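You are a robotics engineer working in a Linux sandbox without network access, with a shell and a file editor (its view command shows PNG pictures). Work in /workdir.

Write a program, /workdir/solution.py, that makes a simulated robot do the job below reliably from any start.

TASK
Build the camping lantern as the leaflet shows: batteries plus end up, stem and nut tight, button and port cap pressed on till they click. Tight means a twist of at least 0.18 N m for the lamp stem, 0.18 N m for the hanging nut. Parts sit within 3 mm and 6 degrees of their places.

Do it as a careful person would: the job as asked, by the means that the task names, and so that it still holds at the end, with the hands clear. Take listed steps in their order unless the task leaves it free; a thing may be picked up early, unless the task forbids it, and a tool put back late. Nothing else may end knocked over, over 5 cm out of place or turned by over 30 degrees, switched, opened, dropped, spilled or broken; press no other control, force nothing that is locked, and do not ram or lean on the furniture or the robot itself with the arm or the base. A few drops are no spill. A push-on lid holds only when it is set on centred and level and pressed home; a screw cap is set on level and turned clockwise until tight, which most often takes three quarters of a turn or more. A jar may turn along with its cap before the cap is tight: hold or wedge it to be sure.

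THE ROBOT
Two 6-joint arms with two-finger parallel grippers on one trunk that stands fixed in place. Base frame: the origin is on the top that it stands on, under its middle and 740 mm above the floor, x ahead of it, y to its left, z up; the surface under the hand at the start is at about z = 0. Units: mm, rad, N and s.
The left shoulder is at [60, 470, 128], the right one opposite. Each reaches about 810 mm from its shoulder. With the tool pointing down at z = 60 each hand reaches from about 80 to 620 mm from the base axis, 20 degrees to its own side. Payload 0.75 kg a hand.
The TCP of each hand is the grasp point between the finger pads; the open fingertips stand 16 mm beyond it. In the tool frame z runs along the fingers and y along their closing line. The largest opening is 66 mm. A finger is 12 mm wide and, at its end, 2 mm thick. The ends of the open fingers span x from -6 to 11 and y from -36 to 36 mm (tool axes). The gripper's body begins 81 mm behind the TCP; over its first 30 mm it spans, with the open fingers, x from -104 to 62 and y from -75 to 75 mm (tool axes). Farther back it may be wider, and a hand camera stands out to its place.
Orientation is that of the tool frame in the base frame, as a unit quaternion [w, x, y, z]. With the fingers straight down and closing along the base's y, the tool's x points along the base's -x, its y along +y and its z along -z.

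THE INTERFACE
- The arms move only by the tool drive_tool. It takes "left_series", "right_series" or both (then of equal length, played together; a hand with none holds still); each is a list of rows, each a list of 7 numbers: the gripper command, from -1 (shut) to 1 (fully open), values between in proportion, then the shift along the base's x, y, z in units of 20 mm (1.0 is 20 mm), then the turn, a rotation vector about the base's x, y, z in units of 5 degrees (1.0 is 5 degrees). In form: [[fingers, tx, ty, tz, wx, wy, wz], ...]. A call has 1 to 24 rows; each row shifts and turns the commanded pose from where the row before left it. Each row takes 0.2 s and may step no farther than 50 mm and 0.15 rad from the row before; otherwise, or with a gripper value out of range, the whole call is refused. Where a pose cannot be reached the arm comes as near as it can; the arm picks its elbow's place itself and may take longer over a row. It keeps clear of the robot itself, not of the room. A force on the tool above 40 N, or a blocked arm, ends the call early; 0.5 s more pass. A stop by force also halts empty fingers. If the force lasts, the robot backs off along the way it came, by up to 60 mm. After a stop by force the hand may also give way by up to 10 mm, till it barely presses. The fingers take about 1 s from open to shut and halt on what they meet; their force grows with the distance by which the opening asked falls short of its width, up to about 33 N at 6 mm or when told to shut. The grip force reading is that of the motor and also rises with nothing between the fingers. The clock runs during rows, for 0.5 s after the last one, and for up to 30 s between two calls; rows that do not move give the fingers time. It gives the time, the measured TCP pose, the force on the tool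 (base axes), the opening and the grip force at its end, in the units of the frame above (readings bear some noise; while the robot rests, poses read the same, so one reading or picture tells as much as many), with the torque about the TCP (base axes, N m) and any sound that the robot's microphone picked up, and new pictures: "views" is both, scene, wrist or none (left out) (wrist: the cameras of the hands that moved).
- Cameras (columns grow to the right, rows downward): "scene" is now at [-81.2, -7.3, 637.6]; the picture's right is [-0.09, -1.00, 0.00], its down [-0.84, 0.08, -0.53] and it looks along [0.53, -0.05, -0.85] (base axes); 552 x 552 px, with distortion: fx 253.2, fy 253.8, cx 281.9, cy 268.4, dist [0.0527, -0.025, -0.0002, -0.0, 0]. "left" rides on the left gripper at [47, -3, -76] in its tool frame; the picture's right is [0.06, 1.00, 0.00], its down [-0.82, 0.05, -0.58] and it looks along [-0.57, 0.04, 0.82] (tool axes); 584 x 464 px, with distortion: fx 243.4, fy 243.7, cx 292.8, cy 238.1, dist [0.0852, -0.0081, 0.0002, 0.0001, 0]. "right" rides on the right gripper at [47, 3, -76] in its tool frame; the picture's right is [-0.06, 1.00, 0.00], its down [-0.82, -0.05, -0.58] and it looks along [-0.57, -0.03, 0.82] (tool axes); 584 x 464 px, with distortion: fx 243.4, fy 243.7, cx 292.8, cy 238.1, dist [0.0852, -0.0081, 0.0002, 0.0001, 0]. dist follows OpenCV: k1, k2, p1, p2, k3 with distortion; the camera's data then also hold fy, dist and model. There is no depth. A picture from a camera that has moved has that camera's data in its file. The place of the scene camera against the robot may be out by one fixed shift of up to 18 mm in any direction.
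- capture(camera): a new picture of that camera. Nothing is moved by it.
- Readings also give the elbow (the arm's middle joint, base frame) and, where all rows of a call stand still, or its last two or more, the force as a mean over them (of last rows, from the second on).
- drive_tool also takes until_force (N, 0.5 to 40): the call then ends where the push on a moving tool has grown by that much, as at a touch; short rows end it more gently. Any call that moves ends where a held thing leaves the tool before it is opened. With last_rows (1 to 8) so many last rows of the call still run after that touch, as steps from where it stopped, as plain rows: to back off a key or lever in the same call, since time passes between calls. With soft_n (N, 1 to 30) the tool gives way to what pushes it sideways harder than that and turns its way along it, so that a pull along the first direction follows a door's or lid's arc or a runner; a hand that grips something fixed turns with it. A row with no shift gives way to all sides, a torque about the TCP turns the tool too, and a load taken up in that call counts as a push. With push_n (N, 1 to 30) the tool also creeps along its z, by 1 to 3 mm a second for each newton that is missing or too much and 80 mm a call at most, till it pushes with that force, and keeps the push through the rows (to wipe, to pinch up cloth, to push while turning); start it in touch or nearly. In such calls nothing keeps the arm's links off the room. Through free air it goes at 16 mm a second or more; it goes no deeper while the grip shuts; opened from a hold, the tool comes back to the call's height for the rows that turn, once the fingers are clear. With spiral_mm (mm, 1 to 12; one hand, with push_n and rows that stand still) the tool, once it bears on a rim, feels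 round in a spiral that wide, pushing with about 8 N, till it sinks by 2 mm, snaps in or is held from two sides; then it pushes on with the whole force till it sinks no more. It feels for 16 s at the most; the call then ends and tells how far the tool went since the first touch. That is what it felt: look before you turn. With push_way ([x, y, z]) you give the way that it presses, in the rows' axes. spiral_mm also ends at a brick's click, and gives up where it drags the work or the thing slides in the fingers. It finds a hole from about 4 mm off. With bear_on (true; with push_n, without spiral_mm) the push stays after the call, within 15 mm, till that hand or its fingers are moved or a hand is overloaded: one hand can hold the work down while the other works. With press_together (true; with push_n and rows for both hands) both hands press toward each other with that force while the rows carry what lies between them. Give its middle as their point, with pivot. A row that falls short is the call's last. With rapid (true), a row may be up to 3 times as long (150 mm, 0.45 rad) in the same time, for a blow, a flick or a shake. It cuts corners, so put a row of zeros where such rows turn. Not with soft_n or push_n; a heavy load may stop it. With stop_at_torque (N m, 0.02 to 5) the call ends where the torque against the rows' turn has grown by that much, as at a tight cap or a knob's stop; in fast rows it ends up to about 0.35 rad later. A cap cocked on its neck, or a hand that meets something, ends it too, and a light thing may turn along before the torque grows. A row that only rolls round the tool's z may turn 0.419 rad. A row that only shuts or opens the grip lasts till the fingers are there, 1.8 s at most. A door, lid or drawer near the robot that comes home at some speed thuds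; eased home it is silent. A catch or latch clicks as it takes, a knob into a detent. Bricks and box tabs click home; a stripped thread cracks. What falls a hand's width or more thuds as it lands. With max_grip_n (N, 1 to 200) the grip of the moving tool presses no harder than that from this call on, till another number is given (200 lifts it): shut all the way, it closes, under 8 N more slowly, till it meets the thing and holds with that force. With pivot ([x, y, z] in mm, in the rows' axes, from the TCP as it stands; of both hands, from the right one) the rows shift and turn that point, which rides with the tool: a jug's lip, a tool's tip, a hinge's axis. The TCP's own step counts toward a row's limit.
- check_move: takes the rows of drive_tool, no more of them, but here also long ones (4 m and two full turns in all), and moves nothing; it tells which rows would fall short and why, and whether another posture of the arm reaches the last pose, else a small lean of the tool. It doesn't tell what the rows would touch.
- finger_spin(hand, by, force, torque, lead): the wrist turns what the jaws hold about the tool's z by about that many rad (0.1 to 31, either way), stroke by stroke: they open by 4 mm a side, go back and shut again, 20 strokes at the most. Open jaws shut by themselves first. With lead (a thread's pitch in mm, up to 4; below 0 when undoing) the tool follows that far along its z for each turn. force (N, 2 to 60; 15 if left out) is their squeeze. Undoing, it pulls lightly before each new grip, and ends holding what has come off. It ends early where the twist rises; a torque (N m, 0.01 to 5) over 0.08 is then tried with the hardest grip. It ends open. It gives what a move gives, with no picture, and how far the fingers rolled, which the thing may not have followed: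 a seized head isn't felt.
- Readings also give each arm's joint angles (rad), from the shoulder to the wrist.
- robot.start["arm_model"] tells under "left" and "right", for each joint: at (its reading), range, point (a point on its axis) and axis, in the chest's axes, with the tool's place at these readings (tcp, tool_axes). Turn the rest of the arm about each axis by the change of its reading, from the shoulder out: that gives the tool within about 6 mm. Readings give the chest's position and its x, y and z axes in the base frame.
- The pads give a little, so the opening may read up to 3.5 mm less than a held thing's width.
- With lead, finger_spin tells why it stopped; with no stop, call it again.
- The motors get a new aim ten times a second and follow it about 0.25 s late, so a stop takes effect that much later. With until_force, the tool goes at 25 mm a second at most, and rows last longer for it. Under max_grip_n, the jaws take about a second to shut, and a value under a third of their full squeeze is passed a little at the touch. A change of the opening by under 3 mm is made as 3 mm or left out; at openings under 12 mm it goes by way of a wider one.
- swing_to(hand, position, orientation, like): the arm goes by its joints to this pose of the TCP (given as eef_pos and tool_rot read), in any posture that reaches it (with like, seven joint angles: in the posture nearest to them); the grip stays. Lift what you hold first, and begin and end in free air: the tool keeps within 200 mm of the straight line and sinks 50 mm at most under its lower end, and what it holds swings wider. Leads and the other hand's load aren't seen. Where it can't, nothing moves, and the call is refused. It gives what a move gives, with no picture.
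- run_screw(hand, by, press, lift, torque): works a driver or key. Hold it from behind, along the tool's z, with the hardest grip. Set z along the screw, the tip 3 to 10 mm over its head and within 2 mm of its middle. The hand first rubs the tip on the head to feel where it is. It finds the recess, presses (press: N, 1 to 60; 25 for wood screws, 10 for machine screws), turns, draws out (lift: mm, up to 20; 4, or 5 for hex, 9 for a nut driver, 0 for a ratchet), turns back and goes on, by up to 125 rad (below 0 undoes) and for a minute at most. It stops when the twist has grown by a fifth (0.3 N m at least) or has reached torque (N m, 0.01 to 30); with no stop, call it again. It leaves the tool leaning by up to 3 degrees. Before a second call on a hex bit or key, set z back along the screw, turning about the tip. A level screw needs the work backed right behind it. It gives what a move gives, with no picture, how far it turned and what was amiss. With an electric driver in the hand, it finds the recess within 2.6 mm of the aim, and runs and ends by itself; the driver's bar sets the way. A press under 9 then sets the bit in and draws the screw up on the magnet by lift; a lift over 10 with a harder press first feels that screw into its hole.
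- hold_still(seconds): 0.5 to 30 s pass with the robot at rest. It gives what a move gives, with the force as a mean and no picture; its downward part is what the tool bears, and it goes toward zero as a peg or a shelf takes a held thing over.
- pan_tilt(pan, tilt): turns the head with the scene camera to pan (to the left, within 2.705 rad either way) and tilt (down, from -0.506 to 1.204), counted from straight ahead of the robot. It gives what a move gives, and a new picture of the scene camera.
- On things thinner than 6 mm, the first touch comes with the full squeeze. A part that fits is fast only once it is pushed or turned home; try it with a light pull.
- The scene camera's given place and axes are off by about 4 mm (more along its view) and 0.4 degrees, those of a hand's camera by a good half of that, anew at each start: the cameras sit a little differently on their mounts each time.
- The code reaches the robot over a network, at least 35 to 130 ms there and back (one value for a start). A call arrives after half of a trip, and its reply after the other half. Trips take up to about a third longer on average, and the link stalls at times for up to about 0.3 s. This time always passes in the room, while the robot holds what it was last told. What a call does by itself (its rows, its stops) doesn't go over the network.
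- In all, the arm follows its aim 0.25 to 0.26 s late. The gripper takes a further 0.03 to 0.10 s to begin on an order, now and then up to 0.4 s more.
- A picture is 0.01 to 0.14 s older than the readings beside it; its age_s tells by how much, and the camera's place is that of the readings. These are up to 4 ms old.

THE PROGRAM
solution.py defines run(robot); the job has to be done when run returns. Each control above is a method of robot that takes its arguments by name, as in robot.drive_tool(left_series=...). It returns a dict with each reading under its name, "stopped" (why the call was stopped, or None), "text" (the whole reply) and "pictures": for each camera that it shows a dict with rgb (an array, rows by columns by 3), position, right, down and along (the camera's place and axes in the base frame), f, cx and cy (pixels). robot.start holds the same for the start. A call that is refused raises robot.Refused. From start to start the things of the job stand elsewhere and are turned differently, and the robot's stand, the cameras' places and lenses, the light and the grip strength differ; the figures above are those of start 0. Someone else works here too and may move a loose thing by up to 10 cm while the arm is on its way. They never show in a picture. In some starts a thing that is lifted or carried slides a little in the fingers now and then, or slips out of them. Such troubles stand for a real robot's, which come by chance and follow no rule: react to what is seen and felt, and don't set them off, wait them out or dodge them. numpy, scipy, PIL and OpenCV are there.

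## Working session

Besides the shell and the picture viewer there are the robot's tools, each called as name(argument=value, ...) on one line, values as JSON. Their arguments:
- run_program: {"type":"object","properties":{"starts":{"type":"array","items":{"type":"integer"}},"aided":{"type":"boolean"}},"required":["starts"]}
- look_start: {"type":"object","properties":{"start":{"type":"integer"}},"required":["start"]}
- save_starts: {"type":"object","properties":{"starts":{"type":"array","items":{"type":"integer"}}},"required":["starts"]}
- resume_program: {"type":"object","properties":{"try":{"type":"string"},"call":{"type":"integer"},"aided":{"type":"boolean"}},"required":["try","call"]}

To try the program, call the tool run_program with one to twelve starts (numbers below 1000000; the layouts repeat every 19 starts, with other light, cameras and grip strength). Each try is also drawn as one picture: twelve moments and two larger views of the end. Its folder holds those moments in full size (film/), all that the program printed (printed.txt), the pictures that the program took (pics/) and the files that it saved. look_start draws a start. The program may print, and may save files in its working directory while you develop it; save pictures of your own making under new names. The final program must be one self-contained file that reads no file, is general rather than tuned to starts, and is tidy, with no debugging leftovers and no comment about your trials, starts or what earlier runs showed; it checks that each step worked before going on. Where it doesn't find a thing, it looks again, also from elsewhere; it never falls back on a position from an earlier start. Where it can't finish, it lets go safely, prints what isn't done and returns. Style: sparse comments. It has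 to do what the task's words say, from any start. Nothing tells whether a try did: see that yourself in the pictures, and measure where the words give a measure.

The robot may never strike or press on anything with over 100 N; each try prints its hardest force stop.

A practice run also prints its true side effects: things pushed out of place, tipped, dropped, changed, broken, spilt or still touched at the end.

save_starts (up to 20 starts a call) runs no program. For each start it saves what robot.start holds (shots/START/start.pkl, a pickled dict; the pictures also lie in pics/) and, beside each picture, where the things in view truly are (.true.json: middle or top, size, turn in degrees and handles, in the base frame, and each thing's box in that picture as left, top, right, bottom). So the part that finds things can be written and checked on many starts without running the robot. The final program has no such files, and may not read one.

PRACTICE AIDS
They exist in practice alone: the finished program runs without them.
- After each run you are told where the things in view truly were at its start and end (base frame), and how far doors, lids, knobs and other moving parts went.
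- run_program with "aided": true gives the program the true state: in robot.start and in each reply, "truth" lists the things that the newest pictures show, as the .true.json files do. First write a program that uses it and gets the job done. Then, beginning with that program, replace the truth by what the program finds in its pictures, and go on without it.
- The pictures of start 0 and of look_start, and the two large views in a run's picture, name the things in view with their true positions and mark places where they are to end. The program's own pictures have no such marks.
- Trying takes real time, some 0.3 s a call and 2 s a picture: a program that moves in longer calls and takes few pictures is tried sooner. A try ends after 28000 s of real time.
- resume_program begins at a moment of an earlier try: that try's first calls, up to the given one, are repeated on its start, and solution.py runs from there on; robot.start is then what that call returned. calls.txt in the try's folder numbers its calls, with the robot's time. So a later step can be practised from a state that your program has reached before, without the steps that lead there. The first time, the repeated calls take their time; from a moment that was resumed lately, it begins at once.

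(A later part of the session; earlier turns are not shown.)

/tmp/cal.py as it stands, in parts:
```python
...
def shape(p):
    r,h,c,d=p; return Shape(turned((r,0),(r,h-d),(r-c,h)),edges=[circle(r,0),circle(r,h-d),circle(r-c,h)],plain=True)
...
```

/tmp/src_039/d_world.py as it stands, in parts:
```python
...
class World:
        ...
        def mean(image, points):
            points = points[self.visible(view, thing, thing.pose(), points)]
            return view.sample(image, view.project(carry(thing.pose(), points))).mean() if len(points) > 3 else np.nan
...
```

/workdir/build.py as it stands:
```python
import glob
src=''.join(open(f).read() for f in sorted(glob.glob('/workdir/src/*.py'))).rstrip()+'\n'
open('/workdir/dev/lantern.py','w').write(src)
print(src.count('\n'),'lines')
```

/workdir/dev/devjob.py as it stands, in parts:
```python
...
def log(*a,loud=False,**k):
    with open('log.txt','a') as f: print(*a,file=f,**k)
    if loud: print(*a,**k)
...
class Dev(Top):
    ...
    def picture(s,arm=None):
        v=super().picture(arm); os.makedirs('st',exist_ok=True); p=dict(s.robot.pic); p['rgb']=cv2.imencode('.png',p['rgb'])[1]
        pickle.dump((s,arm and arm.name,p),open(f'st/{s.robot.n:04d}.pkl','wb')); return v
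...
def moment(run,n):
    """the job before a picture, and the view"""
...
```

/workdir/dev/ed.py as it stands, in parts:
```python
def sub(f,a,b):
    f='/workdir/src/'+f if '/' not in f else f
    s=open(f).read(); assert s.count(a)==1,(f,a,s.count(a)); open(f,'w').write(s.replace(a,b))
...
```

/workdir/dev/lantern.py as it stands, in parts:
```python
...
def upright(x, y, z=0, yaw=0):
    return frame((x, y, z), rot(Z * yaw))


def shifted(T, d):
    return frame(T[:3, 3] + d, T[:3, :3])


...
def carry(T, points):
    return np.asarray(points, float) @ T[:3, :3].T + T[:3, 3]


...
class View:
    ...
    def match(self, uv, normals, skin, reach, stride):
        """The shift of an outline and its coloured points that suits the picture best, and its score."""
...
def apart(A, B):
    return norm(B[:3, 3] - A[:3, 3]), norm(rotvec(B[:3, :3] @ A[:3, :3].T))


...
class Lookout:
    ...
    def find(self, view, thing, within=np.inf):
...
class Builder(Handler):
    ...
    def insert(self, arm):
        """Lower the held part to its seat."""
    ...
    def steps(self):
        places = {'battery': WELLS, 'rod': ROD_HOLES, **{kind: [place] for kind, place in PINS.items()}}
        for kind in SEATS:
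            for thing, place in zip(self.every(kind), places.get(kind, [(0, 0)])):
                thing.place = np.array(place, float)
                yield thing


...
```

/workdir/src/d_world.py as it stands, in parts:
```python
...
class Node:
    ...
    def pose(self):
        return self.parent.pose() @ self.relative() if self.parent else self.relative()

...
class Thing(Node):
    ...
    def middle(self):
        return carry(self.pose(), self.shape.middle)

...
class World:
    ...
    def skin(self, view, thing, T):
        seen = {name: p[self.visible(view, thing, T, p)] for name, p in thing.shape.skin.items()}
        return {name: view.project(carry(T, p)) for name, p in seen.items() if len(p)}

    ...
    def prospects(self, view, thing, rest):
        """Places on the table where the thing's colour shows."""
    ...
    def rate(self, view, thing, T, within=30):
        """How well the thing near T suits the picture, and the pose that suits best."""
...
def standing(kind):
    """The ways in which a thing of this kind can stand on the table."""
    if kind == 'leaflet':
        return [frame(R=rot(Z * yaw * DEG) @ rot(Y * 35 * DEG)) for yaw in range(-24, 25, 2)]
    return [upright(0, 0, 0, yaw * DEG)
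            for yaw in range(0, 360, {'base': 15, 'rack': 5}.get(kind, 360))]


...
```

```bash
cd /workdir; cat src/d_world.py; cat dev/sol_full.py
```

```text
# ---------------------------------------------------------------- estimation

JOSTLE = np.array([1, 1, 0, 0, 0, DEG])
WOBBLE = np.array([1, 1, 0, 0.03, 0.03, 0])


class Filter:
    """Mean and covariance of all the small corrections."""

    def __init__(self):
        self.x, self.P = np.zeros(0), np.zeros((0, 0))

    def add(self, sigma):
        index = len(self.x) + np.arange(len(sigma))
        self.x, self.P = np.pad(self.x, (0, len(sigma))), np.pad(self.P, (0, len(sigma)))
        self.reset(index, sigma)
        return index

    def reset(self, index, sigma):
        self.x[index] = self.P[index] = self.P[:, index] = 0
        self.loosen(index, sigma)

    def loosen(self, index, sigma):
        self.P[index, index] += np.square(sigma)

    def fade(self, index, sigma, keep):
        self.x[index] *= keep
        self.P[index] *= keep
        self.P[:, index] *= keep
        self.loosen(index, sigma * np.sqrt(1 - keep ** 2))

    def observe(self, H, miss, sigma):
        gain = self.P @ H / (H @ self.P @ H + sigma ** 2)
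        self.x, self.P = self.x + gain * miss, self.P - np.outer(gain, H @ self.P)


class Node:
    """A frame that rides on a parent frame (or stands in the room), with an estimated correction."""

    def __init__(self, state, parent=None, local=np.eye(4), sigma=np.zeros(6)):
        self.state, self.index = state, state.add(sigma)
        self.put(parent, local, sigma)

    def put(self, parent, local, sigma, pivot=None):
        """Start afresh; sigma is along and about the parent's axes through the pivot."""
        self.parent, self.local = parent, local
        self.pivot = frame(local[:3, 3] if pivot is None else pivot)
        self.state.reset(self.index, sigma)

    def pass_to(self, parent, sigma, pivot=None):
        """Ride on another parent from now on, keeping what is known of the pose."""
        above, G = (parent.pose(), self.gain() - parent.gain()) if parent else (np.eye(4), self.gain())
        self.parent, self.local = parent, inv(above) @ self.pose()
        self.pivot = frame(self.local[:3, 3] if pivot is None else pivot)
        J = np.eye(len(self.state.x))
        J[self.index] = inv(adjoint(above @ self.pivot)) @ G
        self.state.x[self.index], self.state.P = 0, J @ self.state.P @ J.T
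        self.state.loosen(self.index, sigma)

    def pin(self, point, other, axis, value, sigma):
        """Learn how far along an axis of the other frame (or of the room) a point of this one lies."""
        T, G = (other.pose(), self.gain() - other.gain()) if other else (np.eye(4), self.gain())
        p, a = carry(self.pose(), point), T[:3, :3] @ axis
        self.state.observe(np.r_[a, np.cross(p, a)] @ G, value - a @ (p - T[:3, 3]), sigma)

    def doubt(self, other):
        """The level direction in which the origin's place on another frame is least sure, and by how much."""
        H = np.c_[[X, Y], np.cross(self.at, [X, Y])] @ (self.gain() - other.gain())
        variances, axes = np.linalg.eigh(H @ self.state.P @ H.T)
        return np.r_[axes[:, 1], 0], np.sqrt(variances[1])

    def relative(self):
        return self.pivot @ nudge(self.state.x[self.index]) @ shifted(self.local, -self.pivot[:3, 3])

    def pose(self):
        return self.parent.pose() @ self.relative() if self.parent else self.relative()

    def gain(self):
        """The twist of this frame for a change of each state."""
        G = self.parent.gain() if self.parent else np.zeros((6, len(self.state.x)))
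        pivot = shifted(self.pivot, self.state.x[self.index[:3]])
        G[:, self.index] += adjoint(self.parent.pose() @ pivot if self.parent else pivot)
        return G

    @property
    def at(self):
        return self.pose()[:3, 3]


class Camera(Node):
    wood = WOOD


class Thing(Node):
    def __init__(self, state, kind):
        super().__init__(state)
        self.kind, self.shape, self.rest = kind, SHAPES[kind], np.eye(4)
        self.found = self.fitted = self.done = self.tumbled = self.endwise = False

    @property
    def known(self):
        return self.found and getattr(self.parent, 'known', True)

    @property
    def held(self):
        return hasattr(self.parent, 'load')

    @property
    def lies(self):
        return bool(lean(self.pose()) > 50 * DEG)

    @property
    def yaw(self):
        return bearing(self.pose()[:3, 2 if self.lies else 0])

    @property
    def middle(self):
        return carry(self.pose(), self.shape.middle)

    def swap_ends(self):
        self.put(None, self.pose() @ frame(Z * self.shape.height, rot(X * PI)), 3 * JOSTLE, self.middle)


def camera_frame(picture):
    u, _, vt = np.linalg.svd(np.array([picture['right'], picture['down'], picture['along']], float).T)
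    return frame(picture['position'], u @ vt)


class World:
    """The things on the table, and how pictures tell where they are."""

    def __init__(self):
        self.state = Filter()
        self.things = []

    def add(self, kind):
        self.things.append(Thing(self.state, kind))
        return self.things[-1]

    def visible(self, view, thing, T, local):
        """Which of the thing's own points the view shows when the thing is at T."""
        points, eye = carry(T, local), view.camera.at
        keep = view.shows(points) & (bool(thing.shape.belly) | ~thing.shape.hides(local, carry(inv(T), eye), -0.3))
        middle = carry(T, thing.shape.middle)
        for other in self.things:
            if other.known and other is not thing and (other.fitted or not other.shape.belly) and keep.any():
                d = other.middle - eye
                aside = norm(d - unit(middle - eye) * np.clip(d @ unit(middle - eye), 0, norm(middle - eye)))
                if aside < other.shape.span + thing.shape.span:
                    back = inv(other.pose())
                    keep &= ~other.shape.hides(carry(back, points), carry(back, eye), 2 if thing.held else -0.3)
        return keep

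    def outline(self, view, thing, T):
        eye = carry(inv(T), view.camera.at)
        spacing = np.clip(thing.shape.span / 8, 1, 4 * norm(eye - thing.shape.middle) / view.f[0])
        points, tangents = thing.shape.outline(eye, spacing)
        keep = self.visible(view, thing, T, points)
        return points[keep], tangents[keep]

    def skin(self, view, thing, T):
        seen = {name: p[self.visible(view, thing, T, p)] for name, p in thing.shape.skin.items()}
        return {name: view.project(carry(T, p)) for name, p in seen.items() if len(p)}

    def align(self, view, uv, normals, covariance, skin, reach):
        """The outline, shifted and scaled within what is in doubt so that it suits the picture best."""
        centre = uv.mean(0)
        swell = ((uv - centre) * normals).sum(1)
        doubt = min(2 * np.sqrt(swell @ covariance @ swell) / (swell @ swell), 0.08)
        n = min(int(doubt * abs(swell).mean() / 1.2), 3)
        tries = [centre + (uv - centre) * (1 + doubt * i / max(n, 1)) for i in range(-n, n + 1)]
        found = [view.match(p, normals, skin, reach, 1 + (reach > 12) + (reach > 45)) for p in tries]
        best = np.argmax([score for _, score in found])
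        return tries[best] + found[best][0]

    def swing(self, view, uv, normals, covariance):
        """A rod's outline, moved in the two ways that are most in doubt so that it suits the picture best."""
        variances, modes = np.linalg.eigh(covariance)
        modes = modes[:, -2:] * np.sqrt(variances[-2:])
        amounts = grid(*[np.linspace(-3, 3, 2 * int(4 * size) + 3) for size in abs(modes).max(0).clip(max=15)], [0])[:, :2].T
        tries = uv[:, None] + normals[:, None] * (modes @ amounts)[..., None]
        return tries[:, np.argmax(view.sharpness(tries, normals[:, None]) - 0.01 * (amounts ** 2).sum(0))]

    def fit(self, view, thing, within=90):
        """Refine the estimate by the thing's outline. Returns how much of it is seen, False, or None if out of sight."""
        state, start = self.state, self.state.x.copy()
        view = view.glassy() if thing.shape.belly else view
        G = thing.gain() - view.camera.gain()
        S = G @ state.P @ G.T
        slender = thing.kind == 'rod'
        core = Z if slender else 1  # the width of a shiny rod tells nothing of its distance
        least = 30 if slender and thing.held and view.camera.parent is not thing.parent else 14
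        for turn, reach in enumerate((5, 4, 3, 2.5, 2)):
            T = thing.pose()
            if turn in (0, 2):
                local, tangents = self.outline(view, thing, T)
                if len(local) < least:
                    state.x = start
                    return None
            uv, normals = view.trace(carry(T, local), tangents @ T[:3, :3].T)
            if turn == 0:
                J = view.motion(carry(T, local * core), normals)
                doubt = 3 * np.sqrt(((J @ S) * J).sum(1).max())
                if doubt > 4 and slender:
                    uv, reach = self.swing(view, uv, normals, J @ S @ J.T), 2.5
                elif doubt > 4:
                    uv = self.align(view, uv, normals, J @ S @ J.T, self.skin(view, thing, T), min(doubt, within))
                reach = np.clip(doubt, 2.5, reach)
            target, weight = view.edges(uv, normals, reach)
            for _ in range(2):
                miss = ((target - view.project(carry(thing.pose(), local))) * normals).sum(1)
                spread = ((target - uv) * normals).sum(1) if turn == 0 else miss
                J = view.motion(carry(thing.pose(), local * core), normals)
                Jw = J.T * weight / (1 + (spread / (0.3 * reach)) ** 2) / 1.2 ** 2
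                blend = inv(np.eye(6) + Jw @ J @ S)
                pull = blend @ Jw @ (miss + J @ G @ (state.x - start))
                state.x = start + state.P @ G.T @ pull
        thing.support = np.mean(weight * (abs(miss) < 1.2))
        skin = self.skin(view, thing, thing.pose())
        colours = np.concatenate([view.sample(view.colour[name], p)[0] for name, p in skin.items()] + [[1]])
        thing.colour, thing.surprise = colours.mean(), pull @ S @ pull
        faint = 0.55 if thing.shape.belly else 1
        if thing.support < (0.45 * faint if thing.colour > 0.4 * faint else 0.65) or thing.surprise > 40:
            state.x = start
            return False
        PG = state.P @ G.T
        state.P = state.P - PG @ blend @ Jw @ J @ PG.T
        state.P = (state.P + state.P.T) / 2
        return thing.support

    def slide(self, view, rod):
        """Follow a held rod that has slid along itself, which only its end shows."""
        shifts = np.arange(-22, 8, 0.5)
        score = view.rod_end(carry(rod.pose(), (160 + shifts[:, None]) * Z), rod.at)[0]
        if rod.relative()[0, 2] < 0.05 and score.max() > max(0.6, score[abs(shifts) < 2.5].max() + 0.2):
            rod.local = rod.local @ frame(Z * shifts[score.argmax()])

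    def wrong_way_round(self, view, thing):
        """Whether a thing's foot (a battery's band, a cap's hole or sharp rim) shows at its top; None if unclear."""
        def shade(image, r, z):
            points = hoops((r, z))
            points = carry(thing.pose(), points[self.visible(view, thing, thing.pose(), points)])
            return np.median(view.sample(image, view.project(points))) if len(points) > 3 else np.nan

        def swapped():
            thing.swap_ends()
            return (self.fit(view, thing, 3) or 0) + self.rate(view, thing, thing.pose(), 0)[0]
        if thing.kind == 'battery':
            difference = shade(view.colour['blue'], 13, 9.2) - shade(view.colour['blue'], 13, 38.8)
            return None if thing.lies and not abs(difference) > 0.25 else difference > 0.25
        if thing.kind in PINS and thing.lies:
            difference = swapped() - swapped()
            return difference > 0 if abs(difference) > 0.08 else None
        top = thing.shape.height
        return thing.kind in PINS and shade(view.rgb, 1.5, top) + 1 < 0.75 * shade(view.rgb, 6.6, top)

    def unexplained(self, view, thing):
        """The part of the picture that no other thing accounts for."""
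        view = copy.copy(view)
        for other in self.things:
            if (other.fitted or other.known and other is not thing) and not other.shape.belly and other.parent is not thing:
                view.cover(carry(other.pose(), other.shape.cloud), 1)
        return np.isinf(view.range).astype(np.uint8)

    def prospects(self, view, thing, rest):
        """Places on the table where the thing's colour shows."""
        colour, patch = next(iter(thing.shape.skin.items()))
        free = self.unexplained(view, thing)
        spots = TABLE + Z * carry(rest, patch)[:, 2].mean()
        uv, shown = view.project(spots), view.shows(spots.reshape(-1, 3)).reshape(spots.shape[:2])
        amount, wood = (view.sample(view.colour[name] * free, uv) * shown for name in (colour, 'wood'))
        if thing.kind == 'leaflet':
            amount = cv2.blur(amount * np.roll(wood, 4, 0), (106, 15))
            for side in (-70, 70):
                amount *= np.roll(cv2.blur(wood, (20, 10)), (-6, side), (0, 1))
        else:
            size = np.clip(thing.shape.span * 0.75, 6, 45) / 4
            amount = cv2.GaussianBlur(amount, (0, 0), size) - cv2.GaussianBlur(amount, (0, 0), 2.5 * size)
            table = cv2.convexHull(cv2.findNonZero((cv2.blur(wood, (9, 9)) > 0.5 * wood.max() - 0.01).astype(np.uint8)))
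            amount *= cv2.fillConvexPoly(np.zeros_like(amount), table, 1)
        peak = (amount == cv2.dilate(amount, np.ones((7, 7)))) & (amount > 0.02)
        return spots[peak][np.argsort(-amount[peak])]

    def rate(self, view, thing, T, within=30):
        """How well the thing near T suits the picture, and the pose that suits best."""
        view = view.glassy() if thing.shape.belly else view
        local, tangents = self.outline(view, thing, T)
        skin = self.skin(view, thing, T)
        colour, patch = next(iter(thing.shape.skin.items()))
        facing = (~thing.shape.hides(patch, carry(inv(T), view.camera.at), -0.3)).sum()
        if len(local) < 14 or len(skin.get(colour, ())) <= 0.45 * facing or view.shows(carry(T, thing.shape.cloud)).mean() < 0.4:
            return 0, T
        middle = carry(T, [patch.mean(0)])
        reach = 2 + min((6 + 0.3 * thing.shape.span) * view.f[0] / norm(middle - view.camera.at), within)
        shift, score = view.match(*view.trace(carry(T, local), tangents @ T[:3, :3].T), skin, reach, max(1, reach // 10))
        if thing.kind != 'leaflet':
            hull = cv2.convexHull(view.project(carry(T, thing.shape.cloud)).astype(np.float32))[:, 0] + shift
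            around = hull + 4 * unit(hull - hull.mean(0))
            score -= 0.5 * view.sample(view.colour[colour], around).mean()
        moved = view.on_plane(view.project(middle) + shift, middle[0, 2]) - middle
        return (score, shifted(T, moved[0])) if np.isfinite(moved).all() else (0, T)

    def search(self, view, thing, groups, near, within):
        """Look for the thing on the table, resting in one of the given groups of ways."""
        patch, rated = next(iter(thing.shape.skin.values())).mean(0), []
        for rests in groups:
            spots = [near] * (within < 100) + [p for p in self.prospects(view, thing, rests[0]) if norm((p - near)[:2]) < within]
            poses = [shifted(rest, (spot - carry(rest, patch)) * (1, 1, 0))
                     for spot in spots[:5 if len(rests) > 1 else 12] for rest in rests]
            rated += sorted([self.rate(view, thing, T) for T in poses], key=lambda r: -r[0])[:6 if len(rests) > 1 else 3]
        return self.choose(view, thing, rated, len(groups[-1]) > 1)

    def search_rod(self, view, rod):
        """A fallen rod shows as a streak that is greyer than both its sides."""
        streaks, steps, free = [], np.arange(-320, 320, 2), self.unexplained(view, rod)
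        before, centre = (rod.parent, rod.relative()), np.nan_to_num(view.on_plane(view.centre, 3)[0])
        wood = view.colour['wood'] * (view.haze < -0.4) * (view.feature[..., 0] > 70)
        for yaw in np.arange(0, 180, 3) * DEG:
            spots = carry(upright(*centre, yaw), grid(steps, steps, [0])).reshape(len(steps), -1, 3)
            uv = view.project(spots)
            haze = view.sample(view.haze, uv)
            ridge = ramp(haze - cv2.dilate(haze, np.uint8([[1, 0, 0, 0, 0, 0, 0, 0, 1]])), 0.08, 0.22)
            on_table = (cv2.blur(view.sample(wood, uv), (31, 31)) > 0.35) & (abs(spots).max(2) < 700)
            streak = cv2.blur(ridge * view.sample(free, uv) * on_table, (2, 80), borderType=cv2.BORDER_CONSTANT)
            streaks.append((streak.max(), frame(spots[streak == streak.max()][0], rot(Z * yaw) @ rot(Y * PI / 2))))
        for score, T in sorted(streaks, key=lambda streak: -streak[0])[:6]:
            rod.put(None, T @ frame(-80 * Z), np.array([4, 4, 2, 0.02, 0.02, 0.04]), T[:3, 3])
            if score > 0.4 and self.fit(view, rod, within=3):
                return True
        rod.put(*before, WOBBLE)
        return False

    def choose(self, view, thing, rated, turns):
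        """Put the thing at the best of these rated poses, if the picture bears it out."""
        state, best = self.state, 0
        chosen = *_, x, P = thing.parent, thing.local, thing.pivot, state.x, state.P
        for score, T in rated:
            if score > 0.37:
                state.x, state.P = x.copy(), P.copy()
                thing.put(None, T, np.array([30, 30, 0, 0, 0, 0.2 * turns]), carry(T, thing.shape.middle))
                support = self.fit(view, thing, within=3)
                if support and (score := max(score, self.rate(view, thing, thing.pose(), 0)[0])) > 0.4:
                    if (merit := score + 0.5 * support * turns) > best:
                        best, chosen = merit, (None, thing.local, thing.pivot, state.x, state.P)
        thing.parent, thing.local, thing.pivot, state.x, state.P = chosen
        thing.found |= best > 0
        thing.score = best
        return best > 0


TABLE = grid(np.arange(-140, 760, 4), np.arange(-680, 680, 4), [0]).reshape(-1, 340, 3)


def standing(kind):
    """The ways in which a thing of this kind can stand on the table."""
    if kind == 'leaflet':
        return [frame(R=rot(Z * yaw * DEG) @ rot(Y * 35 * DEG)) for yaw in range(-24, 25, 2)]
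    return [upright(0, 0, 0, yaw * DEG)
            for yaw in range(0, 360, {'base': 15, 'rack': 5}.get(kind, 360))]


def lying(kind):
    shape = SHAPES[kind]
    tilts = (68, 90, 112) if shape.belly else (90,)
    return [frame(Z * shape.radius, rot(Z * yaw * DEG) @ rot(Y * tilt * DEG)) @ frame(-Z * shape.height / 2)
            for yaw in range(0, 360, 20) for tilt in tilts]


import sys; sys.path.insert(0,'/workdir/dev')
from devjob import *
import re
ST=int(re.search(r'start(\d+)',os.getcwd())[1])
DROPS={}.get(ST,[])
SHOVES={59:['cap','battery','nut'],47:['stem']}.get(ST,[])
_fetch=Dev.fetch
def fetch(j,t):
    if t.kind in SHOVES:
        SHOVES.remove(t.kind); j.shove(t if j.loose(t) else j.base); raise Trouble('test shove')
    _fetch(j,t)
    if t.kind in DROPS:
        DROPS.remove(t.kind); arm=t.parent; log(j.robot.n,'TEST DROP',t.kind,loud=True)
        if t.kind!='battery': arm.shift(Z*40); arm.shift(30*level(arm.q[0]+2.2))
        arm.opening=arm.width+5; arm.shift(Z*15+20*level(arm.q[0]+2.2)*(t.kind!='battery')); arm.set_jaws(66); arm.shift(Z*20); arm.held_width=0; raise Trouble('test drop')
Dev.fetch=fetch
def main(j):
    lantern.Builder=lambda robot:j
    lantern.run(j.robot); log('END',j.robot.n,loud=True)
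def run(robot): guarded(main,robot)
```

```bash
cd /workdir/dev; cat devjob.py; ls /workdir/runs 2>/dev/null | tail -20; ls /workdir; cat ed.py
```

```text
from dbg import *
import time,os,lantern
def log(*a,loud=False,**k):
    with open('log.txt','a') as f: print(*a,file=f,**k)
    if loud: print(*a,**k)
lantern.print=lambda *a:log(*a,loud=len(a)==1)
class Tap:
    """logs calls; pictures go to png files"""
    def __init__(s,robot,n=0): s.r=robot; s.start=robot.start; s.log=[('start',{},robot.start)]; s.Refused=robot.Refused; s.n=n; s.last=robot.start
    def __getattr__(s,n):
        if n.startswith('__'): raise AttributeError(n)
        def f(**k):
            s.n+=1; r=getattr(s.r,n)(**k)
            if n=='capture': s.pic=r['pictures'][k['camera']]; s.pic['truth']=r.get('truth')
            else:
                s.last=r
                with open('moves.pkl','ab') as f: pickle.dump((s.n,n,k,{a:b for a,b in r.items() if a not in('pictures',)}),f)
                extra={a:b for a,b in r.items() if not a.startswith(('left','right','chest','head','pictures','text')) and a!='t' and b}
                extra.pop('stops so far',0); extra.pop('truth',0)
                if 'until_force' in k: extra={}; log('~',end='')
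                pass
                if extra: log(' ',s.n,n,' '.join(f'{a}: {str(b)[:70 if a=='stopped' else 200]}' for a,b in extra.items() if not a.startswith('stopped ')),loud=any(w in r['text'] for w in ('thud','crack','out of reach')))
            return r
        return f
def show(seen): return ' '.join(f"{'' if ok else '!'}{t.kind[:4]}:{t.support:.2f},{t.surprise:.0f}" for t,ok in seen.items() if ok is not None)
Top=getattr(lantern,'Builder',None) or Handler
class Dev(Top):
    verbose=0
    def __getstate__(s): return {k:v for k,v in s.__dict__.items() if k!='robot'}
    def picture(s,arm=None):
        v=super().picture(arm); os.makedirs('st',exist_ok=True); p=dict(s.robot.pic); p['rgb']=cv2.imencode('.png',p['rgb'])[1]
        pickle.dump((s,arm and arm.name,p),open(f'st/{s.robot.n:04d}.pkl','wb')); return v
    def look(s,arm=None,*a,**k):
        v,seen=super().look(arm,*a,**k)
        log(' ',s.robot.n,'look',arm.name[0] if arm else 's',show(dict(list(seen.items())[:3])),' '.join('!'+t.kind[:4] for t,ok in list(seen.items())[3:] if ok is False),*[(s.foot(x.load).round(1),round(lean(x.load.pose())/DEG,1),seen.get(x.load),x.width) for x in s.arms if x.load])
        return v,seen
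    def mark(s,tag=''):
        pickle.dump(s,open(f'mark{s.robot.n}.pkl','wb')); print('MARK',s.robot.n,tag)
    def say(s,arm,tag,goal=None):
        r=s.robot.last; o=''
        if tag=='dn': print('(%.1f %.1f %.1f F%.0f)'%(*(s.foot(arm.load)-(*goal,0)),r[arm.name+'_ft_force'][2]),end=''); return
        if arm.load:
            B=inv(s.base.pose())@arm.load.pose(); p=B[:3,3].copy()
            if goal is not None: p[:2]-=goal[:2]
            o='foot %s tilt %.1f'%(p.round(1),lean(B)/DEG)
        print(' ',s.robot.n,tag,o,'w %.1f'%arm.width,'F',r[arm.name+'_ft_force'],r['stopped'] or '',r.get('sound') or r.get('sounds') or '')
def begin(robot): return Dev(Tap(robot))
def resume(robot,run,n):
    j=pickle.load(open(glob.glob(f'/workdir/runs/{run}*/mark{n}.pkl')[0],'rb')); j.robot=Tap(robot,n)
    for t in j.things: t.shape=SHAPES[t.kind]
    for a in j.arms:
        if 'left_eef_pos' in robot.start: a.read(robot.start)
    return j
def moment(run,n):
    """the job before a picture, and the view"""
    j,name,p=pickle.load(open(min(glob.glob(f'/workdir/runs/{run}/st/*.pkl'),key=lambda f:abs(int(f[-8:-4])-n)),'rb')); p['rgb']=cv2.imdecode(p['rgb'],1)
    for t in j.things: t.shape=SHAPES[t.kind]
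    j.clicks=0
    for t in j.things: t.__dict__.setdefault('tumbled',False); t.__dict__.setdefault('endwise',False)
    for a in j.arms: a.__dict__.setdefault('opening',66)
    for a in j.arms: a.__dict__.setdefault('home',tool_at(np.array([310,a.shoulder[1]/470*500,290]),.12*a.shoulder[1]/470))
    class R:
        Refused=KeyError
        def capture(s,camera): return {'pictures':{camera:p}}
    for a in j.arms:
        if not hasattr(a,"sag"): a.sag=j.world.state.add(np.zeros(6)); a.lever=np.zeros(6)
    for t in j.things:
        if 'known' in t.__dict__: t.found=t.__dict__.pop('known'); t.fitted=False
    if not j.rack.found and not j.one('stem').parent:
        for thing, place in zip(j.every('stem') + j.every('rod'), [(0, 0)] + SOCKETS): thing.put(j.rack, upright(*place, RACK_BOARD[5]), np.zeros(6)); thing.found = True
    j.keep_out=KEEP_OUT[0]; j.__dict__.setdefault('failures',0); j.__dict__.setdefault('chance',np.random.default_rng(0))
    j.robot=R(); j.__class__=Top; arm=name and j.arms[name=='right']
    return j,arm
Shape.__reduce__=lambda s:(int,())
_line=Arm.correct
def line(s,T,*a,**k):
    r=_line(s,T,*a,**k); j=s.job
    if s.load and s.load is not j.base and getattr(s.load,'place',None) is not None:
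        f=j.foot(s.load)-(*s.load.place,0)
        if norm(f[:2])<30: log('(%.1f %.1f %.1f F%.0f)'%(*f,r[s.name+'_ft_force'][2]),end='')
    return r
Arm.correct=line
def wrapm(name,loud,after=None):
    if not hasattr(Top,name): return
    def f(s,*a,**k):
        d=' '.join(x.kind if isinstance(x,Thing) else x.name[0] if isinstance(x,Arm) else '%.0f'%(x/DEG) if isinstance(x,float) and name=='pick' else '' for x in a)
        log('\n%d %s %s'%(s.robot.n,name,d))
        try: r=getattr(Top,name)(s,*a,**k)
        except Trouble as e: log(s.robot.n,name,d,'TROUBLE',str(e)[:75],loud=not getattr(e,'told',0)); e.told=1; raise
        log(s.robot.n,name,' '.join(d.split()),after(s,r,*a,**k) if after else '',loud=loud); return r
    setattr(Dev,name,f)
wrapm('pick',0,lambda s,r,arm,t,*a,**k:'w%.1f'%arm.width)
wrapm('move',1,lambda s,r,t,*a:t.at.round())
wrapm('install',0,lambda s,r,t,*a,**k:'%s tilt %.1f'%((s.foot(t)-(*t.place,0)).round(1),lean(t.pose())/DEG))
def twist(s,arm,*a,**k):
    r=Top.twist(s,arm,*a,**k); log('[%.1f %.2f%s z%.1f]'%(arm.q[5]/DEG,r[0],'S'*r[1],arm.at[2]),end=''); return r
Dev.twist=twist
wrapm('hunt',0,lambda s,r,t:'%s lean %.0f yaw %.0f'%(t.middle.round(),lean(t.pose())/DEG,t.yaw/DEG))
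for n in ('lay_over','lay_aside'): wrapm(n,1)
wrapm('shove',1,lambda s,r,t,*a:(r,t.at.round()))
_det=Arm.detour
def det(s,*a):
    r=_det(s,*a); log(s.job.robot.n if hasattr(s.job,'robot') and hasattr(s.job.robot,'n') else 0,'detour',s.name[0],r and len(r)); return r
Arm.detour=det
for n in ('post','brace','park','release','approach','survey'): wrapm(n,0)
def guarded(main,robot):
    import traceback
    j=begin(robot)
    try: main(j)
    except Exception as e:
        print('FAILED',j.robot.n,repr(e),[(f.name,f.lineno) for f in traceback.extract_tb(e.__traceback__) if 'lantern' in f.filename][-4:])
    j.mark()
041_start58
041_start59
041_start72
041_start74
042_start41
042_start50
042_start51
042_start58
042_start59
042_start74
043_start41
043_start50
043_start51
043_start58
043_start59
043_start74
044_start41
044_start50
044_start58
044_start59
build.py
dev
pics
runs
shots
solution.py
src
start0
v
def sub(f,a,b):
    f='/workdir/src/'+f if '/' not in f else f
    s=open(f).read(); assert s.count(a)==1,(f,a,s.count(a)); open(f,'w').write(s.replace(a,b))
def cut(f,a,b,new):
    """replace from the start of a up to (not including) b"""
    f='/workdir/src/'+f if '/' not in f else f
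    s=open(f).read(); assert s.count(a)==1,(f,a,s.count(a)); i=s.index(a); j=s.index(b,i+1) if b else len(s); open(f,'w').write(s[:i]+new+s[j:])
```

```bash
cd /workdir/dev
for r in ../runs/041_*; do echo $r $(grep -a ' look s ' $r/log.txt | awk '{print $1}' | tr '\n' ' '); done; cat ../src/b_shapes.py | sed -n 1,180p
```

```text
../runs/041_start35 7 18 29 50 106 156 204 255 306 353 407 524 579 639 715 780 836 927 989 1061 1062 1086 1142 1196
../runs/041_start38 8 14 25 59 84 115 116 174 230 282 334 388 437 494 610 669 728 802 819 902 973 1043 1149 1209 1265
../runs/041_start41 6 12 23 56 91 115 170 222 240 288 340 390 439 498 610 666 728 812 923 1001 1066 1199 1200 1251 1315
../runs/041_start43 7 18 24 60 78 101 154 205 256 305 358 409 463 603 655 718 796 858 914 966 1091 1143 1204
../runs/041_start47 7 18 29 63 88 140 193 241 292 341 391 445 446 557 616 675 752 845 896 1007 1086 1144 1203 1241 1242
../runs/041_start50 7 15 25 31 53 103 157 201 250 301 353 406 525 580 640 741 804 863 929 984 985 1039 1098
../runs/041_start51 6 14 25 58 89 115 168 222 238 294 344 387 437 484 595 655 711 786 913 977 1036 1133 1151 1211 1270
../runs/041_start56 7 18 29 52 105 164 209 215 267 315 365 416 528 584 644 730 826 884 943 1008 1054 1109 1169 1208 1209
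../runs/041_start58 7 18 29 86 142 160 177 209 210 262 313 365 417 470 584 640 697 773 826 884 1010 1071 1072 1132 1203 1205 1207 1209 1252 1254 1256 1306 1356 1362 1397 1398
../runs/041_start59 7 18 29 49 82 104 156 173 229 243 296 346 396 444 503 619 676 738 810 873 951 1010 1084 1135 1199 1214
../runs/041_start72 6 17 23 55 87 112 165 212 229 283 328 376 397 449 504 615 673 730 748 757 836 927 986 1082 1181 1258 1310 1395 1481 1561 1620 1683 1739
../runs/041_start74 7 13 22 55 92 114 166 217 262 314 371 379 436 488 606 663 724 798 881 995 1080 1172 1222 1283
# ---------------------------------------------------------------- shapes

def circle(r, z, x=0, y=0, n=None):
    """Points and tangents of a level circle; with a negative radius it runs clockwise."""
    n = n or max(48, int(2 * PI * abs(r)))
    a = np.arange(n) * 2 * PI / n
    return level(a) * r + (x, y, z), level(a + PI / 2)


def segment(a, b):
    a, b = np.array(a, float), np.array(b, float)
    f = np.arange(1.5, norm(b - a) - 1)[:, None]
    return a + f * unit(b - a), unit(b - a) + 0 * f


def corners(box):
    return np.array(list(itertools.product(*np.reshape(box, (3, 2)))), float)


def box_edges(box):
    return [segment(a, b) for a, b in itertools.combinations(corners(box), 2) if (a != b).sum() == 1]


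def turned(*profile, x=0, y=0):
    """The cones (x, y, r0, z0, r1, z1) of a solid of revolution given by points (r, z)."""
    return [(x, y, *a, *b) for a, b in zip(profile, profile[1:]) if b[1] > a[1]]


def grid(xs, ys, zs):
    return np.stack(np.meshgrid(xs, ys, zs, indexing='ij'), -1).reshape(-1, 3).astype(float)


def box_gap(points, boxes):
    points = points[:, None]
    return norm(np.maximum(boxes[..., 0] - points, points - boxes[..., 1]).clip(0), axis=2).min(initial=60)


def box_cloud(boxes):
    return np.vstack([grid(*[np.linspace(a, b, int(2 + (b - a) / 15)) for a, b in box]) for box in boxes])


class Shape:
    """Solids, the sharp edges that a camera sees on them, and points of known colour."""

    def __init__(self, cones=(), boxes=(), edges=(), skin=(), belly=(), plain=False):
        self.cones = np.array(cones, float).reshape(-1, 6)
        self.boxes = np.array(boxes, float).reshape(-1, 3, 2)
        self.edge, self.tangent = map(np.vstack, zip(*edges))
        self.skin = dict(skin)
        self.belly = belly  # radius, height and half-axis of the outer and inner bulge of a glass
        self.plain = plain  # nothing shows within the silhouette
        cloud = [circle(np.interp(z, (z0, z1), (r0, r1)), z, x, y, int(4 + max(r0, r1) / 2))[0]
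                 for x, y, r0, z0, r1, z1 in self.cones for z in np.linspace(z0, z1, int(2 + (z1 - z0) / 15))]
        self.cloud = np.vstack(cloud + [box_cloud([box]) for box in self.boxes])
        self.middle = (self.cloud.min(0) + self.cloud.max(0)) / 2
        self.span = norm(self.cloud - self.middle, axis=1).max()
        self.radius, self.height = self.cones[:, [2, 4]].max(initial=0), self.cloud[:, 2].max()

    def outline(self, eye, step):
        """Points and tangents of the edges and of the silhouette, about step apart."""
        keep = np.diff(np.arange(len(self.edge) + 1) // max(step, 1)) > 0
        points, tangents = [self.edge[keep]], [self.tangent[keep]]
        for x, y, r0, z0, r1, z1 in self.cones:
            slope, d = (r1 - r0) / (z1 - z0), eye - (x, y, z0)
            c = (r0 + slope * d[2]) / (norm(d[:2]) + 1e-6)
            n = int((z1 - z0) * norm(d[:2]) / norm(d) / step + 0.5)
            if abs(c) < 0.95 and n and not (self.belly and slope):
                for side in (1, -1):
                    out, h = level(bearing(d) + side * np.arccos(c)), (np.arange(n)[:, None] + 0.5) / n * (z1 - z0)
                    points.append((x, y, z0) + out * (r0 + slope * h) + Z * h)
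                    tangents.append(side * unit(out * slope + Z) + 0 * h)
        for r, z, half in self.belly[int(norm(eye) > 400):]:
            d = (eye - Z * z) / (r, r, half)
            across = unit(np.cross(d, Z + 1e-3 * X))
            axes = np.array([across, np.cross(unit(d), across), unit(d)]) * (r, r, half)
            p, t = circle(np.sqrt(max(1 - 1 / (d @ d), 0)), 1 / norm(d), n=int(2 * PI * r / step))
            keep = abs(p @ axes[:, 2]) < 0.6 * half
            points.append(p[keep] @ axes + Z * z)
            tangents.append(unit(t[keep] @ axes))
        points, tangents = np.vstack(points), np.vstack(tangents)
        keep = ~self.hides(points + 40 * unit(points - eye), eye, -0.15) if self.plain else slice(None)
        return points[keep], tangents[keep]

    def hides(self, points, eye, margin):
        """Which points the solids, grown by margin, hide from the eye."""
        hidden = np.zeros(len(points), bool)
        p, d = points[:, None], (eye - points)[:, None] + 1e-6
        if len(self.boxes):
            a, b = (self.boxes[..., 0] - margin - p) / d, (self.boxes[..., 1] + margin - p) / d
            hidden |= (np.minimum(a, b).max(2).clip(0) < np.maximum(a, b).min(2).clip(max=1)).any(1)
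        if len(self.cones):
            x, y, r0, z0, r1, z1 = self.cones.T
            a, b = (z0 - margin - p[..., 2]) / d[..., 2], (z1 + margin - p[..., 2]) / d[..., 2]
            first, last = np.minimum(a, b).clip(0), np.maximum(a, b).clip(max=1)
            slope = (r1 - r0) / (z1 - z0)
            u, v, r, dr = p[..., 0] - x, p[..., 1] - y, r0 + margin + slope * (p[..., 2] - z0), slope * d[..., 2]
            A = d[..., 0] ** 2 + d[..., 1] ** 2 - dr ** 2
            B = u * d[..., 0] + v * d[..., 1] - r * dr
            s = np.array([first, last, np.clip(-B / A, first, last)])
            hidden |= ((first < last) & ((A * s * s + 2 * B * s + u * u + v * v - r * r).min(0) < 0)).any(1)
        return hidden


def hoops(*circles):
    return np.vstack([circle(r, z, n=16)[0] for r, z in circles])


def knob(r, h, colour):
    return Shape(turned((r, 0), (r, h - 1.8), (r - 1.8, h)), edges=[circle(r, 0), circle(r, h - 1.8), circle(r - 1.8, h)],
                 skin={colour: hoops((r, 0.3 * h), (r, 0.6 * h), (0.5 * r, h), (0.7 * r, 0))}, plain=True)


DECK = 40
WELLS = 29 * level(np.arange(4) * PI / 2)[:, :2]
ROD_HOLES = 54.2 * level(np.arange(4) * PI / 2 + PI / 4)[:, :2]
PINS = {'button': (-17.9, -84.85), 'cap': (19.65, -84.8)}
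SOCKETS = [(-56 - 42.7 * i, 0) for i in range(4)]
RACK_BOARD = (-204.5, 25, -25, 25, 0, 8)
LEAFLET = (0, 2, -211, 211, 0, 300)


def base_shape():
    rim, tangent = circle(63.8, DECK)
    free = (abs(rim[:, 0]) > 38) | (rim[:, 1] > 0)
    console = [(-37, -53), (-37, -103), (37, -103), (37, -53)]
    edges = [(rim[free], tangent[free]), (rim[free] - Z * (DECK - 0.5), tangent[free])]
    edges += [segment((*a, z), (*b, z)) for a, b in zip(console, console[1:]) for z in (0.5, DECK)]
    edges += [segment((*a, 0.5), (*a, DECK)) for a in console[1:3]]
    edges += [circle(13.4, DECK, *w) for w in WELLS] + [circle(3.3, DECK, *h) for h in ROD_HOLES]
    top = np.vstack([hoops((46, DECK), (60, DECK), (63.8, 20)), grid((-30, -8, 8, 30), (-66, -76, -97), [DECK])])
    return Shape(turned((63.8, 0.5), (63.8, DECK)) + turned((4, DECK), (4, 100)), [(-37, 37, -103, -50, 0.5, DECK)],
                 edges, {'green': top})


def rack_shape(filled=()):
    """The rack, with the stem and rods that stand at the filled places."""
    cones = [(x, y, 10, 8, 10, 35) for x, y in SOCKETS] + [(x, y, 3, 35, 3, 168) for x, y in filled if x]
    skin = {'brown': grid(np.linspace(-198, 18, 12), (-17, 17), [8]), 'wood': grid((-228, -216, 40), (-15, 0, 15), [0])}
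    if (0, 0) in filled:
        cones += turned((12.5, 8), (12.5, 88), (3, 88), (3, 144))
        skin['white'] = hoops((12.5, 20), (12.5, 45), (12.5, 70))
    return Shape(cones, [RACK_BOARD], box_edges(RACK_BOARD) + [circle(10, 35, *s) for s in SOCKETS], skin)


SHAPES = {
    'leaflet': Shape(boxes=[LEAFLET], edges=[segment((0, y, 0), (0, y, 150)) for y in (-211, 211)]
                     + [segment((0, -211, 0), (0, 211, 0))],
                     skin={'grey': grid([0], np.linspace(-200, 200, 20), [10]),
                           'wood': grid([0], (-240, -225, 225, 240), np.linspace(5, 45, 5))}),
    'base': base_shape(),
    'hood': Shape(turned((64, 0), (64, 14), (22, 26), (22, 40)),
                  edges=[circle(64, 0), circle(64, 14), circle(22, 40), circle(4.5, 40)],
                  skin={'green': hoops((58, 16), (40, 21), (12, 40))}),
    'cover': Shape(turned((47.9, 0), (47.9, 27), (24.8, 27), (24.8, 45)),
                   edges=[circle(47.9, 0), circle(47.9, 27), circle(24.8, 45), circle(4.4, 45)],
                   skin={'green': hoops((48, 12), (40, 27), (15, 45))}),
    'reflector': Shape(turned((24, 0), (24, 6), (44.8, 6), (44.8, 9.2), (14.6, 9.2), (14.6, 23.4)),
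                       edges=[circle(44.8, 9.2), circle(14.6, 23.4), circle(3.4, 23.4)],
                       skin={'grey': hoops((39, 9.2), (28, 9.2))}),
    'rack': rack_shape(),
    'stem': Shape(turned((12.5, 0), (12.5, 79.6), (2.8, 79.6), (2.8, 136)), edges=[circle(12.5, 79.6), circle(2.8, 136)],
                  skin={'white': hoops((12.5, 30), (12.5, 50), (12.5, 70), (8, 79.6))}),
    'rod': Shape(turned((1.8, 0), (2.9, 1.2), (2.9, 158.8), (1.8, 160)), edges=[circle(2.9, 1.2), circle(2.9, 158.8)]),
    'diffuser': Shape(turned((18, 0), (18, 73.5)), edges=[circle(18, 0), circle(18, 73.5), circle(14, 73.5)],
                      skin={'white': hoops((18, 20), (18, 45), (18, 65), (16, 73.5))}),
    'battery': Shape(turned((13, 0), (13, 48)), edges=[circle(13, 0), circle(13, 48)],
                     skin={'blue': hoops((13, 16), (13, 28), (13, 38.8)), 'grey': hoops((8, 48), (13, 9.2))}),
    'seal': Shape(turned((30.2, 0), (30.2, 7.6)), edges=[circle(30.2, 0), circle(30.2, 7.6), circle(25.5, 7.6)],
                  skin={'red': hoops((27.8, 7.6), (30.2, 4))}),
    'button': knob(12, 17.6, 'yellow'),
    'nut': Shape(turned((9.2, 0), (9.2, 5.7), (16.4, 5.7), (16.4, 18.4), (12, 18.4), (12, 21.3)),
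                 edges=[circle(9.2, 0), circle(16.4, 5.7), circle(16.4, 18.4), circle(12, 21.3)],
                 skin={'black': hoops((16.4, 9), (16.4, 15), (13, 5.7), (14, 18.4)), 'yellow': hoops((9.2, 2), (6.5, 0))}),
    'cap': knob(8.9, 15.4, 'black'),
    'globe': Shape(turned((28, 0), (28, 14), (39, 29), (44.5, 50), (39, 71), (28, 86), (28, 100)),
                   edges=[circle(28.1, 100), circle(-25, 100)], belly=[(43.7, 50, 41), (40.6, 50, 39)],
                   skin={'pale': hoops((36, 50), (30, 40), (30, 60))}),
}
```

```bash
cd /workdir/dev; cat > /tmp/y1.py <<'E'
import sys; sys.path.insert(0,'/workdir/dev')
from devjob import *
import re
for r in sorted(glob.glob('/workdir/runs/041_*'))[int(sys.argv[1])::2]:
    run=os.path.basename(r); ns=[int(l.split()[0]) for l in open(r+'/log.txt',errors='ignore') if re.match(r'\s*\d+ look s ',l)]
    out=[]
    for n in [n for n in ns if n>420][::2]:
        j,arm=moment(run,n); T=j.base.pose(); v=j.picture(); last=[t.kind for t in j.steps() if t.fitted][-1]
        j.base.found=False; j.base.put(None,shifted(T,np.array([12,-9,0]))@upright(0,0,0,.15),JOSTLE)
        ok=j.find(v,j.base); d,a=apart(T,j.base.pose())
        out.append('%s:%s%.2f,%.0f,%.0f'%(last[:4],'' if ok else '!',j.base.score,d,a/DEG))
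    print(run,*out)
E
python /tmp/y1.py 0 > /tmp/o0 2>&1 & python /tmp/y1.py 1 > /tmp/o1 2>&1; wait; cat /tmp/o0 /tmp/o1
```

```text
041_start35 stem:0.98,2,0 diff:0.90,2,0 rod:0.84,3,3 rod:0.85,0,0 rod:0.85,1,1 rod:0.85,1,1 hood:!0.00,15,9
041_start41 batt:1.17,0,0 stem:1.00,1,0 diff:0.97,1,0 rod:0.91,2,0 rod:0.88,1,1 rod:0.86,1,1 hood:!0.00,15,9
041_start47 cove:1.03,1,0 stem:0.96,1,0 diff:0.95,0,0 rod:0.92,1,0 rod:0.91,0,0 refl:0.85,1,1 hood:!0.00,15,9
041_start51 batt:1.19,0,0 stem:0.99,1,0 diff:0.93,0,0 rod:0.84,1,1 rod:0.83,1,1 rod:0.79,0,0 hood:!0.00,15,9
041_start58 cove:1.06,0,0 seal:1.05,0,0 glob:0.95,1,0 rod:0.93,1,0 rod:0.89,1,1 refl:0.88,1,0 hood:!0.00,15,9 hood:!0.00,15,9 nut:!0.00,15,9 nut:!0.00,15,9 nut:!0.00,15,9 hood:!0.00,15,9
041_start72 batt:1.14,0,0 stem:1.00,3,0 diff:0.99,1,0 diff:0.99,0,0 rod:0.93,0,0 rod:0.93,1,0 rod:0.93,1,0 rod:0.93,0,0 rod:0.92,1,0 refl:0.83,0,0
041_start38 batt:1.15,0,0 stem:0.99,1,0 diff:0.96,1,0 glob:0.92,1,0 rod:0.91,1,0 rod:0.93,0,0 hood:!0.00,15,9
041_start43 cove:1.01,1,1 seal:0.92,1,1 glob:0.91,0,1 rod:0.90,0,0 rod:0.86,0,1 hood:!0.00,15,9
041_start50 stem:0.98,3,0 diff:0.99,1,0 rod:0.92,2,1 rod:0.92,1,0 rod:0.92,1,1 hood:!0.00,15,9
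041_start56 stem:0.95,1,0 diff:0.95,0,1 rod:0.90,1,0 rod:0.91,0,1 rod:0.87,0,1 hood:!0.00,15,9 hood:!0.00,15,9
041_start59 batt:1.13,1,0 stem:0.94,1,0 diff:0.96,1,1 rod:0.85,6,0 rod:0.86,6,1 refl:0.78,1,0 hood:!0.00,15,9
041_start74 batt:1.17,1,1 stem:0.99,4,0 diff:0.99,1,1 rod:0.92,1,0 rod:0.89,1,1 refl:0.85,1,1
```

```bash
cd /workdir/dev; python - <<'E'
from ed import *
sub('d_world.py',"""            spots = [near] * (within < 100) + [p for p in self.prospects(view, thing, rests[0]) if norm((p - near)[:2]) < within]
            poses = [shifted(rest, (spot - carry(rest, patch)) * (1, 1, 0))
                     for spot in spots[:5 if len(rests) > 1 else 12] for rest in rests]
""","""            spots = [p for p in self.prospects(view, thing, rests[0]) if norm((p - near)[:2]) < within]
            spots = [near] * (within < 100 or thing.kind == 'base') + spots[:5 if len(rests) > 1 else 12]
            poses = [shifted(rest, (spot - carry(rest, patch)) * (1, 1, 0)) for spot in spots for rest in rests]
""")
E
cd ..; python build.py; cd dev; sed -i 's/if n>420\]\[::2\]/if n>420][-2:]/' /tmp/y1.py; python /tmp/y1.py 0 > /tmp/o0 2>&1 & python /tmp/y1.py 1 > /tmp/o1 2>&1; wait; cat /tmp/o0 /tmp/o1
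```

```text
2062 lines
041_start35 refl:0.85,1,0 hood:!0.00,15,9
041_start41 refl:0.85,1,1 hood:!0.00,15,9
041_start47 hood:!0.00,15,9 hood:!0.00,15,9
041_start51 refl:0.80,0,1 hood:0.90,0,3
041_start58 nut:!0.00,15,9 hood:!0.00,15,9
041_start72 refl:0.83,0,0 hood:0.84,1,0
041_start38 refl:0.92,1,0 hood:!0.00,15,9
041_start43 refl:0.85,1,0 hood:!0.00,15,9
041_start50 refl:0.87,1,0 hood:!0.00,15,9
041_start56 hood:!0.00,15,9 hood:!0.00,15,9
041_start59 hood:!0.00,15,9 hood:!0.00,15,9
041_start74 refl:0.85,1,1 hood:!0.00,15,9
```

```bash
cd /workdir/dev; cat > /tmp/y2.py <<'E'
import sys; sys.path.insert(0,'/workdir/dev')
from devjob import *
for run,n in (('041_start35',1196),('041_start41',1315),('041_start38',1265),('041_start50',1098)):
    j,arm=moment(run,n); T=j.base.pose(); v=j.picture()
    j.base.found=False
    print(run,T[:3,3].round(),j.base.middle.round(),[ (t.kind) for t in j.things if t.known])
    print(j.world.rate(v,j.base,T)[0], j.world.prospects(v,j.base,np.eye(4))[:5].round())
    patch=next(iter(j.base.shape.skin.values())).mean(0); print(patch)
    r=sorted([j.world.rate(v,j.base,shifted(rest,(j.base.middle+(12,-9,0)-carry(rest,patch))*(1,1,0))) for rest in standing('base')],key=lambda r:-r[0])[:6]
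    print([(round(s,2),*np.round(apart(T,P),1)) for s,P in r])
E
python /tmp/y2.py
```

```text
041_start35 [249.  44.  -0.] [230.  42.  50.] ['leaflet', 'rack', 'nut']
0.44795945452620756 [[ 352.   56.   35.]
 [ 496. -620.   35.]
 [ 512. -616.   35.]]
[ -0.   -15.93  34.67]
[(0.55, 8.4, 2.7), (0.55, 7.8, 3.1), (0.51, 8.4, 2.8), (0.51, 11.8, 3.0), (0.47, 17.5, 2.4), (0.45, 5.2, 0.1)]
041_start41 [211.  23.  -0.] [191.  21.  50.] ['leaflet', 'rack', 'nut']
0.46845210810994775 [[296.  32.  35.]
 [728. 612.  35.]]
[ -0.   -15.93  34.67]
[(0.54, 5.3, 2.7), (0.51, 4.3, 3.0), (0.51, 8.2, 3.0), (0.48, 9.5, 2.8), (0.48, 9.9, 2.5), (0.43, 21.6, 2.5)]
041_start38 [252.  46.  -0.] [243.  29.  50.] ['leaflet', 'rack', 'nut']
0.4867530900956776 [[356.  56.  35.]
 [680. 592.  35.]]
[ -0.   -15.93  34.67]
[(0.55, 5.0, 1.8), (0.54, 5.9, 2.1), (0.54, 2.4, 2.6), (0.54, 2.8, 2.4), (0.49, 5.4, 0.0), (0.47, 6.7, 1.6)]
041_start50 [253.  42.  -0.] [241.  58.  50.] ['leaflet', 'rack', 'nut']
0.4873132891194827 [[ 352.   52.   35.]
 [ 364. -652.   35.]]
[ -0.   -15.93  34.67]
[(0.53, 4.3, 2.2), (0.53, 3.9, 1.7), (0.52, 2.3, 2.5), (0.49, 5.0, 1.9), (0.48, 14.0, 2.7), (0.46, 3.4, 0.1)]
```

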